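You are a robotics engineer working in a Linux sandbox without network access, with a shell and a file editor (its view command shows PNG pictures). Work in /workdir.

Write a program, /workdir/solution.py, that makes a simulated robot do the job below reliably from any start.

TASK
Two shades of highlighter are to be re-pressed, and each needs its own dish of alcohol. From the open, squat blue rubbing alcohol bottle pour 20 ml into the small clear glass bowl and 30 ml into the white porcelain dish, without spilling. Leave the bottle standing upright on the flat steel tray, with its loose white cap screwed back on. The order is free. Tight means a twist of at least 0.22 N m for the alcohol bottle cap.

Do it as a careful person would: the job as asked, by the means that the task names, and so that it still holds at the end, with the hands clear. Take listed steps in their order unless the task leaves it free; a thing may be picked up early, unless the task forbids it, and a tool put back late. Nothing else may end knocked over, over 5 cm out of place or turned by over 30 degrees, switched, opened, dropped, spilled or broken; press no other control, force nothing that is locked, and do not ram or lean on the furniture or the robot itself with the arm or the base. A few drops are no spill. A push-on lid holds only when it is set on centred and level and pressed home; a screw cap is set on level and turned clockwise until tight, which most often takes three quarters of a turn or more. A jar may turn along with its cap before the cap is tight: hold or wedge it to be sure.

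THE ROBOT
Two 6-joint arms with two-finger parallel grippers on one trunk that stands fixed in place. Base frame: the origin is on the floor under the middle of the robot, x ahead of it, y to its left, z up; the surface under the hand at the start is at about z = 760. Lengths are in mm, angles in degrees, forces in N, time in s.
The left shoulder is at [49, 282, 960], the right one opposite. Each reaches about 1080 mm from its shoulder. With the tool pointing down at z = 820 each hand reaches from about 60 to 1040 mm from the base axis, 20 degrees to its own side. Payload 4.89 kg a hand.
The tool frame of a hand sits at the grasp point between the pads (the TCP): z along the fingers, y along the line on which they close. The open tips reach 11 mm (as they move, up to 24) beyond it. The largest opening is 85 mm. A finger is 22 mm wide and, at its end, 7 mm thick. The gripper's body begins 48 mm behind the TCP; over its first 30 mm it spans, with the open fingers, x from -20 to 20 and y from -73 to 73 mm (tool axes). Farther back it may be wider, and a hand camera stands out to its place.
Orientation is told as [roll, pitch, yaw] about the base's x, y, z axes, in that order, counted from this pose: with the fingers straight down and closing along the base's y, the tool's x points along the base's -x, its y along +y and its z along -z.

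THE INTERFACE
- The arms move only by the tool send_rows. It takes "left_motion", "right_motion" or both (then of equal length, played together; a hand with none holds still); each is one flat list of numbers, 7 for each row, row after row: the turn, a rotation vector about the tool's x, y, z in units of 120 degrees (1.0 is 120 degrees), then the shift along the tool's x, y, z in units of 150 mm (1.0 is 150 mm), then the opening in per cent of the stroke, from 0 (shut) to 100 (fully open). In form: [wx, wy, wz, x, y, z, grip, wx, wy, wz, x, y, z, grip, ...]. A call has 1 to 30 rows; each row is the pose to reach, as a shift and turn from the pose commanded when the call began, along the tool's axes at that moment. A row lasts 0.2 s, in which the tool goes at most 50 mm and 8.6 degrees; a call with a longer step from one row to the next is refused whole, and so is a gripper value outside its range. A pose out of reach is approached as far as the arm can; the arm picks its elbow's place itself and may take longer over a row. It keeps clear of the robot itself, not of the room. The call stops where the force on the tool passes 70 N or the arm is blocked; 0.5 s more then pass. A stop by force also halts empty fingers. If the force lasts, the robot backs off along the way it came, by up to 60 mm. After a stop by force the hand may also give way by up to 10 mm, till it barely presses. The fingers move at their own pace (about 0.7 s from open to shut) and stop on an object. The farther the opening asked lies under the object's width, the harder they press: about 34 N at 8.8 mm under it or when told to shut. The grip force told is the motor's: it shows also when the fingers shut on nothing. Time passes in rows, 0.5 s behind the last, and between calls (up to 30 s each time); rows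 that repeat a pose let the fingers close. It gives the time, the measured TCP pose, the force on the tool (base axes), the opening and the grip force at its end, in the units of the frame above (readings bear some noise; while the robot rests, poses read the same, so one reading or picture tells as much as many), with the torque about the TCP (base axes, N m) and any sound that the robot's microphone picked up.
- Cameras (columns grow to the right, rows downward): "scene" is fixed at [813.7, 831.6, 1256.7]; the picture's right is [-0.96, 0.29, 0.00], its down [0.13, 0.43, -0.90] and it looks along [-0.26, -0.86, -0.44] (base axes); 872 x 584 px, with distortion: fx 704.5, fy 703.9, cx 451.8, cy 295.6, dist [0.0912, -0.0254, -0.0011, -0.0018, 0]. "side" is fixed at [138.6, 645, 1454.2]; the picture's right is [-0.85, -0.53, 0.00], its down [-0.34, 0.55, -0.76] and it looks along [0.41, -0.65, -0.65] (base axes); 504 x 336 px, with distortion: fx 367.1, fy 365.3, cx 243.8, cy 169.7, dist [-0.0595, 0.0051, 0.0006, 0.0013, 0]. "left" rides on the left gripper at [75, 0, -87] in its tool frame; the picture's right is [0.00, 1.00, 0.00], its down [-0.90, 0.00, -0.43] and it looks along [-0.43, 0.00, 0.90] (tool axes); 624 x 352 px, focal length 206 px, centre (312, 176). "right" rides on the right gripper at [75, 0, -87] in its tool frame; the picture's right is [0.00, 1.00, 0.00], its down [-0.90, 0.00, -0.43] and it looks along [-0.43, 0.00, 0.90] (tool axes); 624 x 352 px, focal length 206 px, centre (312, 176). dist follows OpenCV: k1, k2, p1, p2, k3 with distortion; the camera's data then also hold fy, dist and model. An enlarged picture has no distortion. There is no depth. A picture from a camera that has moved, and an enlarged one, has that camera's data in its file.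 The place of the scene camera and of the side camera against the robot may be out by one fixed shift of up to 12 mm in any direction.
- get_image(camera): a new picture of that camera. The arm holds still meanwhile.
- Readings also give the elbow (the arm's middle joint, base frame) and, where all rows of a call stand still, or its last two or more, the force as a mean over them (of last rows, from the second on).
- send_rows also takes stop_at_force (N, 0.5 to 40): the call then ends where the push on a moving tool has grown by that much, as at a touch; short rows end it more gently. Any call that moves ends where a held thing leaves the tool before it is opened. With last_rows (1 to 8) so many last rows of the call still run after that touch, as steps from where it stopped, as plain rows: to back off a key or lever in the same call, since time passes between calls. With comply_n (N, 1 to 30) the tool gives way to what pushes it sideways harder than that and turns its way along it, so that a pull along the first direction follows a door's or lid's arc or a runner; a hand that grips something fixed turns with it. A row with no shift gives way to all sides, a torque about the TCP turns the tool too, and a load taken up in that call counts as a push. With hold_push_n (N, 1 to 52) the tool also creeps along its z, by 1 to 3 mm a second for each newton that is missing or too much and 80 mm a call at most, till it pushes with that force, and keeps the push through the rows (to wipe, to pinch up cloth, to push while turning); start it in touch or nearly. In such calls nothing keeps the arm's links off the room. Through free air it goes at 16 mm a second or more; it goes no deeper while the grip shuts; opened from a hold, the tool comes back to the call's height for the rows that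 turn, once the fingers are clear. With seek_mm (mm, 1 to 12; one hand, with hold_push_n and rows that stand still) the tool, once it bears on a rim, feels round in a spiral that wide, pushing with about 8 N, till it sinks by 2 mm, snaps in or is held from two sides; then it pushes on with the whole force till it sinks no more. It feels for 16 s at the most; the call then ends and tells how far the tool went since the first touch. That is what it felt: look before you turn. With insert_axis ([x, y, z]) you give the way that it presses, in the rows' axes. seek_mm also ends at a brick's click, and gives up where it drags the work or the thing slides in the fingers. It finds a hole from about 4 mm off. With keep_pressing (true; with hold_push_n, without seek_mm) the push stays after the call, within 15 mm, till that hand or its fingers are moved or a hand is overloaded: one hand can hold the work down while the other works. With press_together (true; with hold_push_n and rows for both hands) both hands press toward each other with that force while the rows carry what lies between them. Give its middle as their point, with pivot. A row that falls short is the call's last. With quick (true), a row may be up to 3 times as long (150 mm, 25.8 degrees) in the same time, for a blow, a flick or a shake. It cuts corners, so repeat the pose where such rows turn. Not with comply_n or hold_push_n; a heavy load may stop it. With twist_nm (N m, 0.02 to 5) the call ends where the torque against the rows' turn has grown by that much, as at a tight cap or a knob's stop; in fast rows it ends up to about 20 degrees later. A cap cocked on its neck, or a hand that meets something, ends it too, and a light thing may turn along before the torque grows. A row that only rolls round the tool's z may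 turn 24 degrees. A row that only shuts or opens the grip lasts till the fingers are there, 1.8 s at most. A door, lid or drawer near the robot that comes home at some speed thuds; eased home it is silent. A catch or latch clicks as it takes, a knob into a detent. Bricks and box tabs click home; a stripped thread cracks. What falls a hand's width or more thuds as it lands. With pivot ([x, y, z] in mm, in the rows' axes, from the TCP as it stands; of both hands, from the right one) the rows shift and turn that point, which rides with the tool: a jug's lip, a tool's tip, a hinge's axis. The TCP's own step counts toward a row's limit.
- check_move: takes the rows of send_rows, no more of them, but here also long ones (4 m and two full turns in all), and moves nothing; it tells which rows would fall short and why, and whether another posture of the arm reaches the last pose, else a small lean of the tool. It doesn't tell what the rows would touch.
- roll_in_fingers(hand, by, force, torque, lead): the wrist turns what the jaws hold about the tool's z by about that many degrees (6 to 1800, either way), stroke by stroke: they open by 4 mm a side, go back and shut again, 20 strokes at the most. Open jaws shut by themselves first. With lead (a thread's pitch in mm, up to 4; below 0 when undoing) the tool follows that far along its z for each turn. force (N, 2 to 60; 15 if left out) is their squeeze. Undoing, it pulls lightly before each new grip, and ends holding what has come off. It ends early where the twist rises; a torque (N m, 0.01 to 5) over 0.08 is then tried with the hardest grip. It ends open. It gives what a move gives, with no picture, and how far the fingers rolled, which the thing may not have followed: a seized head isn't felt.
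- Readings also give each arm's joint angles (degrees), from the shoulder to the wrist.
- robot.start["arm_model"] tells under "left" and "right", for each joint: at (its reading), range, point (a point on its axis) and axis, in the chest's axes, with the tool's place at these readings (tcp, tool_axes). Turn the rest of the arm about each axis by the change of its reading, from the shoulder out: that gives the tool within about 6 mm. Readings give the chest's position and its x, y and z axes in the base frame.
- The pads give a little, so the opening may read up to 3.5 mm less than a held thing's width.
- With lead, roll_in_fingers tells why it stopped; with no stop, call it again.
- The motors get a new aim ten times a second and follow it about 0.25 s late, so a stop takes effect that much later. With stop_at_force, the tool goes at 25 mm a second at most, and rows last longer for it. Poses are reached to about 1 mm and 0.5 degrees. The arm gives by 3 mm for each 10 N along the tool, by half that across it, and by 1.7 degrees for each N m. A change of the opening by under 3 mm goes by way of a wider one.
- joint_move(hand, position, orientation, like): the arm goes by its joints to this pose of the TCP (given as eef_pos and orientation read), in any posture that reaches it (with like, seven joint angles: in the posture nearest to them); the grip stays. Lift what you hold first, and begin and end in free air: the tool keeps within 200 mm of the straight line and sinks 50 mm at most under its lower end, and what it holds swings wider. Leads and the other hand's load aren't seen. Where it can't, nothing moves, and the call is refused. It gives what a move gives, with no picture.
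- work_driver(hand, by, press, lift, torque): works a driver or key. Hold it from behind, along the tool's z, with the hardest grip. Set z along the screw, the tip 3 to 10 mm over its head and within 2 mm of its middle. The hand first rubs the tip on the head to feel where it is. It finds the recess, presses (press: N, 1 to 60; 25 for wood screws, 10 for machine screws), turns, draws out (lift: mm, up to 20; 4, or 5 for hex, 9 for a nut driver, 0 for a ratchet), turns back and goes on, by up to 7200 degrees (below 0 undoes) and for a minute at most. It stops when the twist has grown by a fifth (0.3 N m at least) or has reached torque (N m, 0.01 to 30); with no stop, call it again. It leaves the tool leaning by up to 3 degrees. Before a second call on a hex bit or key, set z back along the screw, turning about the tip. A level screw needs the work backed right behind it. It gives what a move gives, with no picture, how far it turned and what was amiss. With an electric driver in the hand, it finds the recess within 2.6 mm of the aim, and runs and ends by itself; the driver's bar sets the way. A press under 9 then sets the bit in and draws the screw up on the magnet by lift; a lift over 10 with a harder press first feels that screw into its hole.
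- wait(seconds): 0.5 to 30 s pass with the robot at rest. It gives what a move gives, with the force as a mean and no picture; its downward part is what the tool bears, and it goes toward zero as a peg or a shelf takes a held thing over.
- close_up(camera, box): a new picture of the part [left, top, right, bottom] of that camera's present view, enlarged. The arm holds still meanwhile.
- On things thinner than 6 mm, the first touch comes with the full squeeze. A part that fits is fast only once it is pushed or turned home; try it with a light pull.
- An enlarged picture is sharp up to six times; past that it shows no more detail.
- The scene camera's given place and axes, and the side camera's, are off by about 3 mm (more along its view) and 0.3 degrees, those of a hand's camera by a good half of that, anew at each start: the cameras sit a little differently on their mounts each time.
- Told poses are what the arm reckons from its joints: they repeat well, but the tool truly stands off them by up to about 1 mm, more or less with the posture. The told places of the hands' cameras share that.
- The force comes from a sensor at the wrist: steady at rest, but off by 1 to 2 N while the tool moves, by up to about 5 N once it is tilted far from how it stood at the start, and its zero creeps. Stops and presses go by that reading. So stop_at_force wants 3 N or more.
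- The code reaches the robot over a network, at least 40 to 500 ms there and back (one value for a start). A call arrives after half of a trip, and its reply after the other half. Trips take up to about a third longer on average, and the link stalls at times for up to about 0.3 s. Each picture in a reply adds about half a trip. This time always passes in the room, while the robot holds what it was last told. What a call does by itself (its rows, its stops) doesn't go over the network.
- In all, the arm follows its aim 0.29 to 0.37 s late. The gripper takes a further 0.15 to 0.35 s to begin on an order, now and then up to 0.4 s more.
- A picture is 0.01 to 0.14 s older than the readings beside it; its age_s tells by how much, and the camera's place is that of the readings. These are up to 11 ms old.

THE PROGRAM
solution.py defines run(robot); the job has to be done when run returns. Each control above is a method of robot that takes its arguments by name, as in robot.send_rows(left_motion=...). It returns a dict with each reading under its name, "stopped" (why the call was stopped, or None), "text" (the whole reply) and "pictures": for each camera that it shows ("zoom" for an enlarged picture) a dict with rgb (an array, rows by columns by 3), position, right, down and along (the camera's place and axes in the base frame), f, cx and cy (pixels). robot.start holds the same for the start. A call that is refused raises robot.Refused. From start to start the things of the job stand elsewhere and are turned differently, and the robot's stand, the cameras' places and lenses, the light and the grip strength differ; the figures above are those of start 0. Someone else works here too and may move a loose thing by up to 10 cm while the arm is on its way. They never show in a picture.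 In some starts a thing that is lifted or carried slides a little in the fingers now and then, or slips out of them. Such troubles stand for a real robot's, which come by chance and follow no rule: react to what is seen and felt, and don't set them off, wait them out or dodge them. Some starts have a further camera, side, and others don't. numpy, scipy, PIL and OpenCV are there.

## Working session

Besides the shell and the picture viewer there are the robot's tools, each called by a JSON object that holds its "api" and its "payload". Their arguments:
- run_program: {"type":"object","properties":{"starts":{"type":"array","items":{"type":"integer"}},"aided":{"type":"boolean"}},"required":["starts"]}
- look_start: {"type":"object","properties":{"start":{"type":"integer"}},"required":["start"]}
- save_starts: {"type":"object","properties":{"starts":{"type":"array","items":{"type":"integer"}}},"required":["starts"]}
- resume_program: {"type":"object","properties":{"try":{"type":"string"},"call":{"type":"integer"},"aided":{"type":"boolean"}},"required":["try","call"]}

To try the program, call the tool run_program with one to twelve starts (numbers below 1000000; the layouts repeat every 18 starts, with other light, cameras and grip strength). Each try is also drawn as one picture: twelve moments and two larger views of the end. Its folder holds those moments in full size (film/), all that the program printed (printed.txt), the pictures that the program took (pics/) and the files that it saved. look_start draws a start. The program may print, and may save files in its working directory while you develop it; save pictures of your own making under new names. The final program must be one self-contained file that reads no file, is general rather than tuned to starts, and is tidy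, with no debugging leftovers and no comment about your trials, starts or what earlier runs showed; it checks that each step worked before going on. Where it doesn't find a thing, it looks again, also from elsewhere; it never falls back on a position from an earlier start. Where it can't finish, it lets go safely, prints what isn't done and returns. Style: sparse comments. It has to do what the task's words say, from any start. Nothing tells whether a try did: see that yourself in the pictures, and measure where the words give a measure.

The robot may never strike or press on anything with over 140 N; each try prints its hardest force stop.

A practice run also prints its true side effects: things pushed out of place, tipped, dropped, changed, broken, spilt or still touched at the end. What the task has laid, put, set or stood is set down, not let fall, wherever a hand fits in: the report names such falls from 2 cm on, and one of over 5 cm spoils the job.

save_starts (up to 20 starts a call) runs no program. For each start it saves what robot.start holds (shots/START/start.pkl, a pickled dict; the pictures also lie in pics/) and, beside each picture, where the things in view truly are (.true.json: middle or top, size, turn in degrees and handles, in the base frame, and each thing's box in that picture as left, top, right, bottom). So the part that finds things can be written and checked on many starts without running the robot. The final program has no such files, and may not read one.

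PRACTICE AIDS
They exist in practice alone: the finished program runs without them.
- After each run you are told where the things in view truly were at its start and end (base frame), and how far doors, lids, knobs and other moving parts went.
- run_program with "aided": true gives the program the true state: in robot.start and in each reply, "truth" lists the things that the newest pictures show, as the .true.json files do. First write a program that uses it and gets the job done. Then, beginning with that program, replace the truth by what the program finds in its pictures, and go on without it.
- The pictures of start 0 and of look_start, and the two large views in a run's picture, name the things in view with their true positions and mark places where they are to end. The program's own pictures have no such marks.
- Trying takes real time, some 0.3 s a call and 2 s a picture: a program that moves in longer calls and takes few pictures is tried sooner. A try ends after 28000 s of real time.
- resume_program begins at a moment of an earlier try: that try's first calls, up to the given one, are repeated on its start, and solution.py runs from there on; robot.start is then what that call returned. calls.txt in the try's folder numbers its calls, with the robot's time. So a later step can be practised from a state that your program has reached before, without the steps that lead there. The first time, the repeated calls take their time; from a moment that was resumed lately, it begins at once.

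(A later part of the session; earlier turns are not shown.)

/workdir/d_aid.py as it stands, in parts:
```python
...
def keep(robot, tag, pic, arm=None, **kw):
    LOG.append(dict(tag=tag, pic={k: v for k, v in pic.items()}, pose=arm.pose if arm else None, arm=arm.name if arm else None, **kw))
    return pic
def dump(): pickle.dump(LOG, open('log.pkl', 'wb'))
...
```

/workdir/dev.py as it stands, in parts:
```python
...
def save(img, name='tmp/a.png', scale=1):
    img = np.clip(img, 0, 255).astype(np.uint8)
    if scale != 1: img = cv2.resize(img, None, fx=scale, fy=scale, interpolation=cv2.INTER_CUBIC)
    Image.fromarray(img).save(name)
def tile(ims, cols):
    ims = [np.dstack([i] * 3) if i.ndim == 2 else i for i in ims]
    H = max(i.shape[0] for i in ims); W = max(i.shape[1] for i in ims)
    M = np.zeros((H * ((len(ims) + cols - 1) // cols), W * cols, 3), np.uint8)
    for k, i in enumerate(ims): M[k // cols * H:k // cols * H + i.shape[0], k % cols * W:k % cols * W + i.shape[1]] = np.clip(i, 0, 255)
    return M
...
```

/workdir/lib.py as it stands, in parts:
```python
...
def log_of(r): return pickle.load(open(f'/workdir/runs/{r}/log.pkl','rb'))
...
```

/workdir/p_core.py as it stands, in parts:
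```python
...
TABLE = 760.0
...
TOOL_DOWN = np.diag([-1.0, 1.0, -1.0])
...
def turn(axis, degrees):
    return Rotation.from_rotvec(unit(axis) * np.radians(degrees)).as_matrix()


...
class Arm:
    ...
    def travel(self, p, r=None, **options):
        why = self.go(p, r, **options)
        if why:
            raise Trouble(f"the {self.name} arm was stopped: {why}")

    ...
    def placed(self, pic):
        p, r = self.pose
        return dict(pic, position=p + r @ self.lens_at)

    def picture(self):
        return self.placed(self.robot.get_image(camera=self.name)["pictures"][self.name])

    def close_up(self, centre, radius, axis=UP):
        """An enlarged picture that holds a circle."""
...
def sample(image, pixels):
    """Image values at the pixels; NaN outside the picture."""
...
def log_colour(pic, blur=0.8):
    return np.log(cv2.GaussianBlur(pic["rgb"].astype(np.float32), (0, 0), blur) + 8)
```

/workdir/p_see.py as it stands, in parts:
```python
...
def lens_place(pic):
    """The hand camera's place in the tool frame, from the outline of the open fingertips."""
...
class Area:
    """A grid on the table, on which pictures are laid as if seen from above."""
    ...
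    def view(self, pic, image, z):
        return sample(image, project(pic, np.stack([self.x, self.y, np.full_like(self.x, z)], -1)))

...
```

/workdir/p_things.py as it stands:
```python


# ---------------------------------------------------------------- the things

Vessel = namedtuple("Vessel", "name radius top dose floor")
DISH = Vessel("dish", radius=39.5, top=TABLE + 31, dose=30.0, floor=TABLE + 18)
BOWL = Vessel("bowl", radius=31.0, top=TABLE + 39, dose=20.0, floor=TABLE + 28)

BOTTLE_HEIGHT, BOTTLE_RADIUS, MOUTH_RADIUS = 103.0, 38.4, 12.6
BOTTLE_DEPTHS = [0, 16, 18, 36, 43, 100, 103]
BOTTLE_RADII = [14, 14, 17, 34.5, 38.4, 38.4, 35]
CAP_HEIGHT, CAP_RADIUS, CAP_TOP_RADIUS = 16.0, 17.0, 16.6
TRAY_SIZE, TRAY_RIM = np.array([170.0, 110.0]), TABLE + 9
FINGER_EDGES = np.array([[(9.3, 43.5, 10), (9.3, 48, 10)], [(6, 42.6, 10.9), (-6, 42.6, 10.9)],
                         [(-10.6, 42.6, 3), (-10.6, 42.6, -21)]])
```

View /workdir/tmp/a.png

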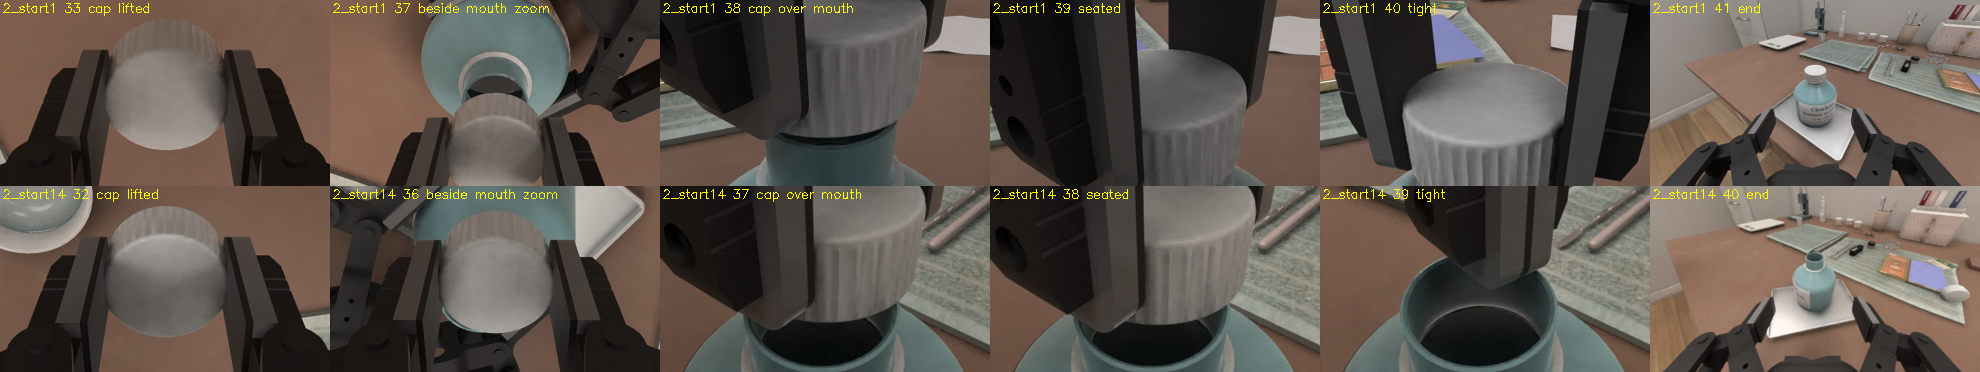

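```bash
cd /workdir && cat > tmp/t12.py <<'EOF'
import sys; sys.path.insert(0,'.')
from lib import *
def heights(pics, area):
    colours=[log_colour(pic,0.7) for pic in pics]
    flat=np.array([area.view(pic,c,TABLE+3) for pic,c in zip(pics,colours)])
    flat=np.ma.masked_invalid(flat)
    gains=np.ma.median((flat-flat.mean(0)).reshape(len(pics),-1,3),1).filled(0)
    tops=np.zeros(area.x.shape); best=None
    for h in (3,14,25,36,47,58,69):
        v=np.ma.masked_invalid([area.view(pic,c-g,TABLE+h) for pic,c,g in zip(pics,colours,gains)])
        spread=np.ma.sqrt(v.var(0).sum(-1)).filled(0)
        cost=ndimage.uniform_filter(np.minimum(spread,0.4),5)+(0.04 if h>3 else 0)
        if best is None: best=cost; base=np.ma.median(v,0)
        else:
            better=cost<best
            tops[better]=h; best=np.minimum(best,cost)
    return tops
def hull(pics, area):
    colours=[log_colour(pic,0.7) for pic in pics]
    flat=np.ma.masked_invalid([area.view(pic,c,TABLE+3) for pic,c in zip(pics,colours)])
    off=flat-np.ma.median(flat,0)
    off-=np.ma.median(off.reshape(len(pics),-1,3),1)[:,None,None]
    odd=np.ma.sqrt((off**2).sum(-1)).filled(np.nan)
    tops=np.zeros(area.x.shape)
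    for h in (20,30,40,50,60,80):
        votes=[]
        for pic,o in zip(pics,odd):
            c=pic['position']; k=(c[2]-TABLE-3)/(c[2]-TABLE-h)
            px=np.stack([(c[1]+(area.y-c[1])*k-area.low[1])/area.cell,(c[0]+(area.x-c[0])*k-area.low[0])/area.cell],-1)
            votes.append(sample(o,px))
        v=np.ma.masked_invalid(votes)
        tops[((v>0.22).mean(0).filled(0)>0.7)&(v.count(0)>=3)]=h
    return tops
ims=[]
for r in sys.argv[1:]:
    L=log_of(r); pics=[e['pic'] for e in L if e['tag']=='survey']
    A=Area((250,-650),(1100,600),3.0)
    top=np.ma.median(np.ma.masked_invalid([A.view(p,p['rgb'],TABLE) for p in pics]),0).filled(0)
    for f in (heights,hull):
        t=time.time(); H=f(pics,A); print(time.time()-t)
        im=top.copy(); m=H>20; im[m]=cv2.applyColorMap((H*3).astype(np.uint8),cv2.COLORMAP_JET)[...,::-1][m]
        ims.append(cv2.resize(im[::-1,::-1].astype(np.uint8),None,fx=1.4,fy=1.4))
save(tile(ims[::2]+ims[1::2],3))
EOF
python3 tmp/t12.py 012_start1 012_start7 012_start14
```

```text
0.42818212509155273
0.19226598739624023
0.4096202850341797
0.19690847396850586
0.4317655563354492
0.19412875175476074
```

View /workdir/tmp/a.png

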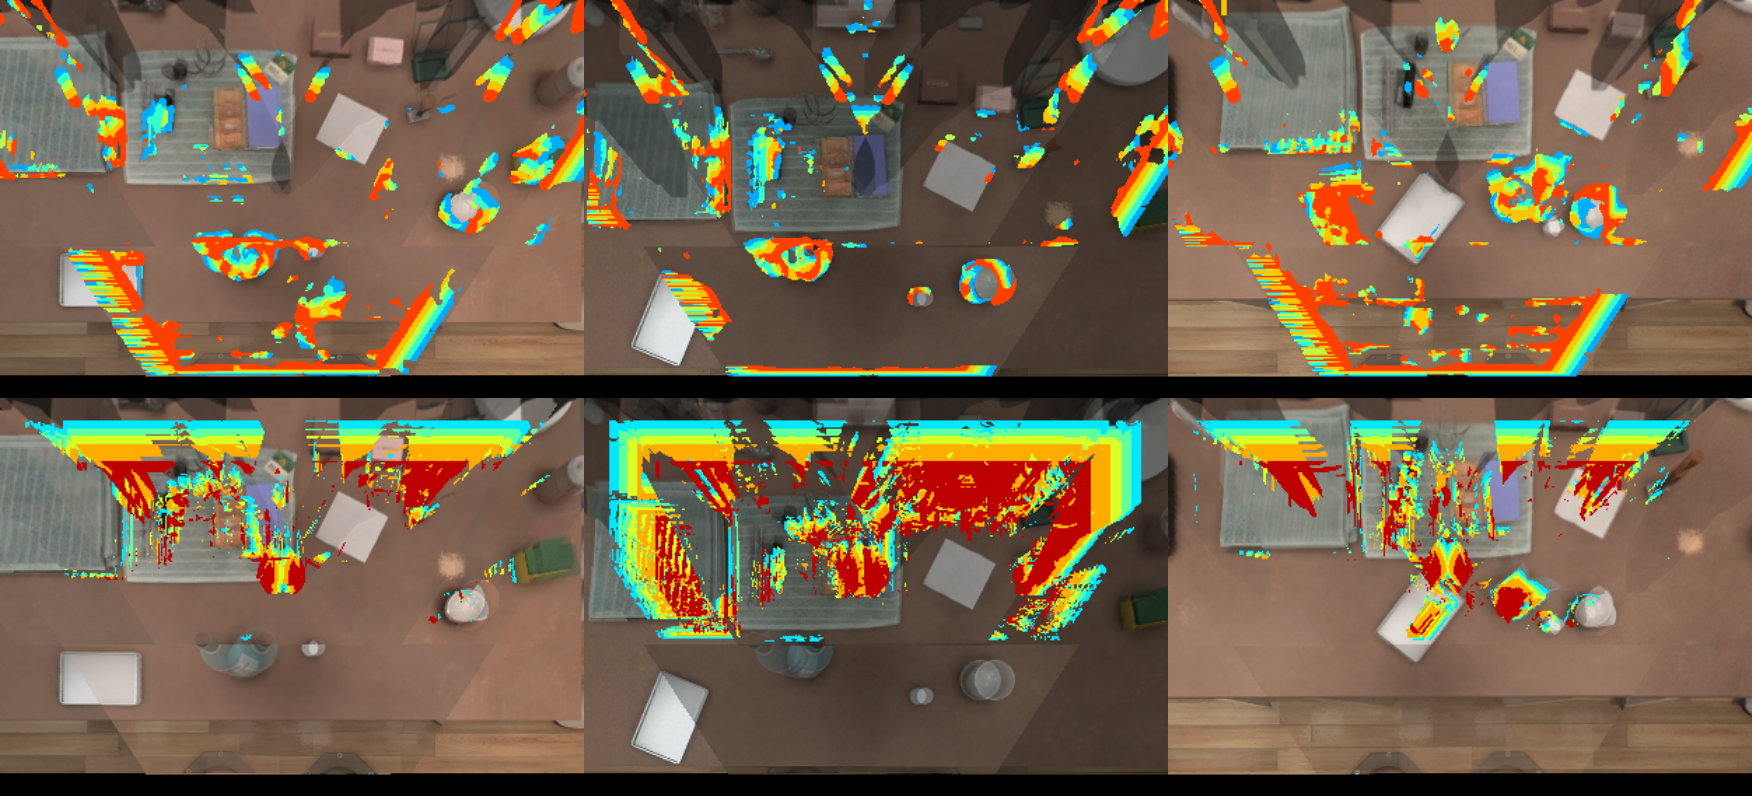

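```bash
cd /workdir && cat > a4.py <<'EOF'
def run(robot):
    arms = [Arm(robot, 'left'), Arm(robot, 'right')]
    for a in arms: a.lens_at = lens_place(robot.start['pictures'][a.name])
    for k, (x, y, z, lean) in enumerate(((450, 200, 1080, 0), (650, 200, 1060, 0), (780, 150, 1040, 22))):
        for a in arms:
            a.travel(np.array([x, a.side * y, z]), turn([0, 1, 0], -lean) @ TOOL_DOWN, mm=48)
        for a in arms:
            keep(robot, 'survey', a.picture(), a, station=k)
            if k: keep(robot, 'zoom', a.placed(robot.close_up(camera=a.name, box=[140, 10, 484, 204])['pictures']['zoom']), a, station=k)
    keep(robot, 'scene', robot.start['pictures']['scene'])
    dump()
EOF
./mk.sh p_core.py p_things.py p_plan.py p_fit.py p_see.py d_aid.py a4.py
```

```text
754 solution.py
```

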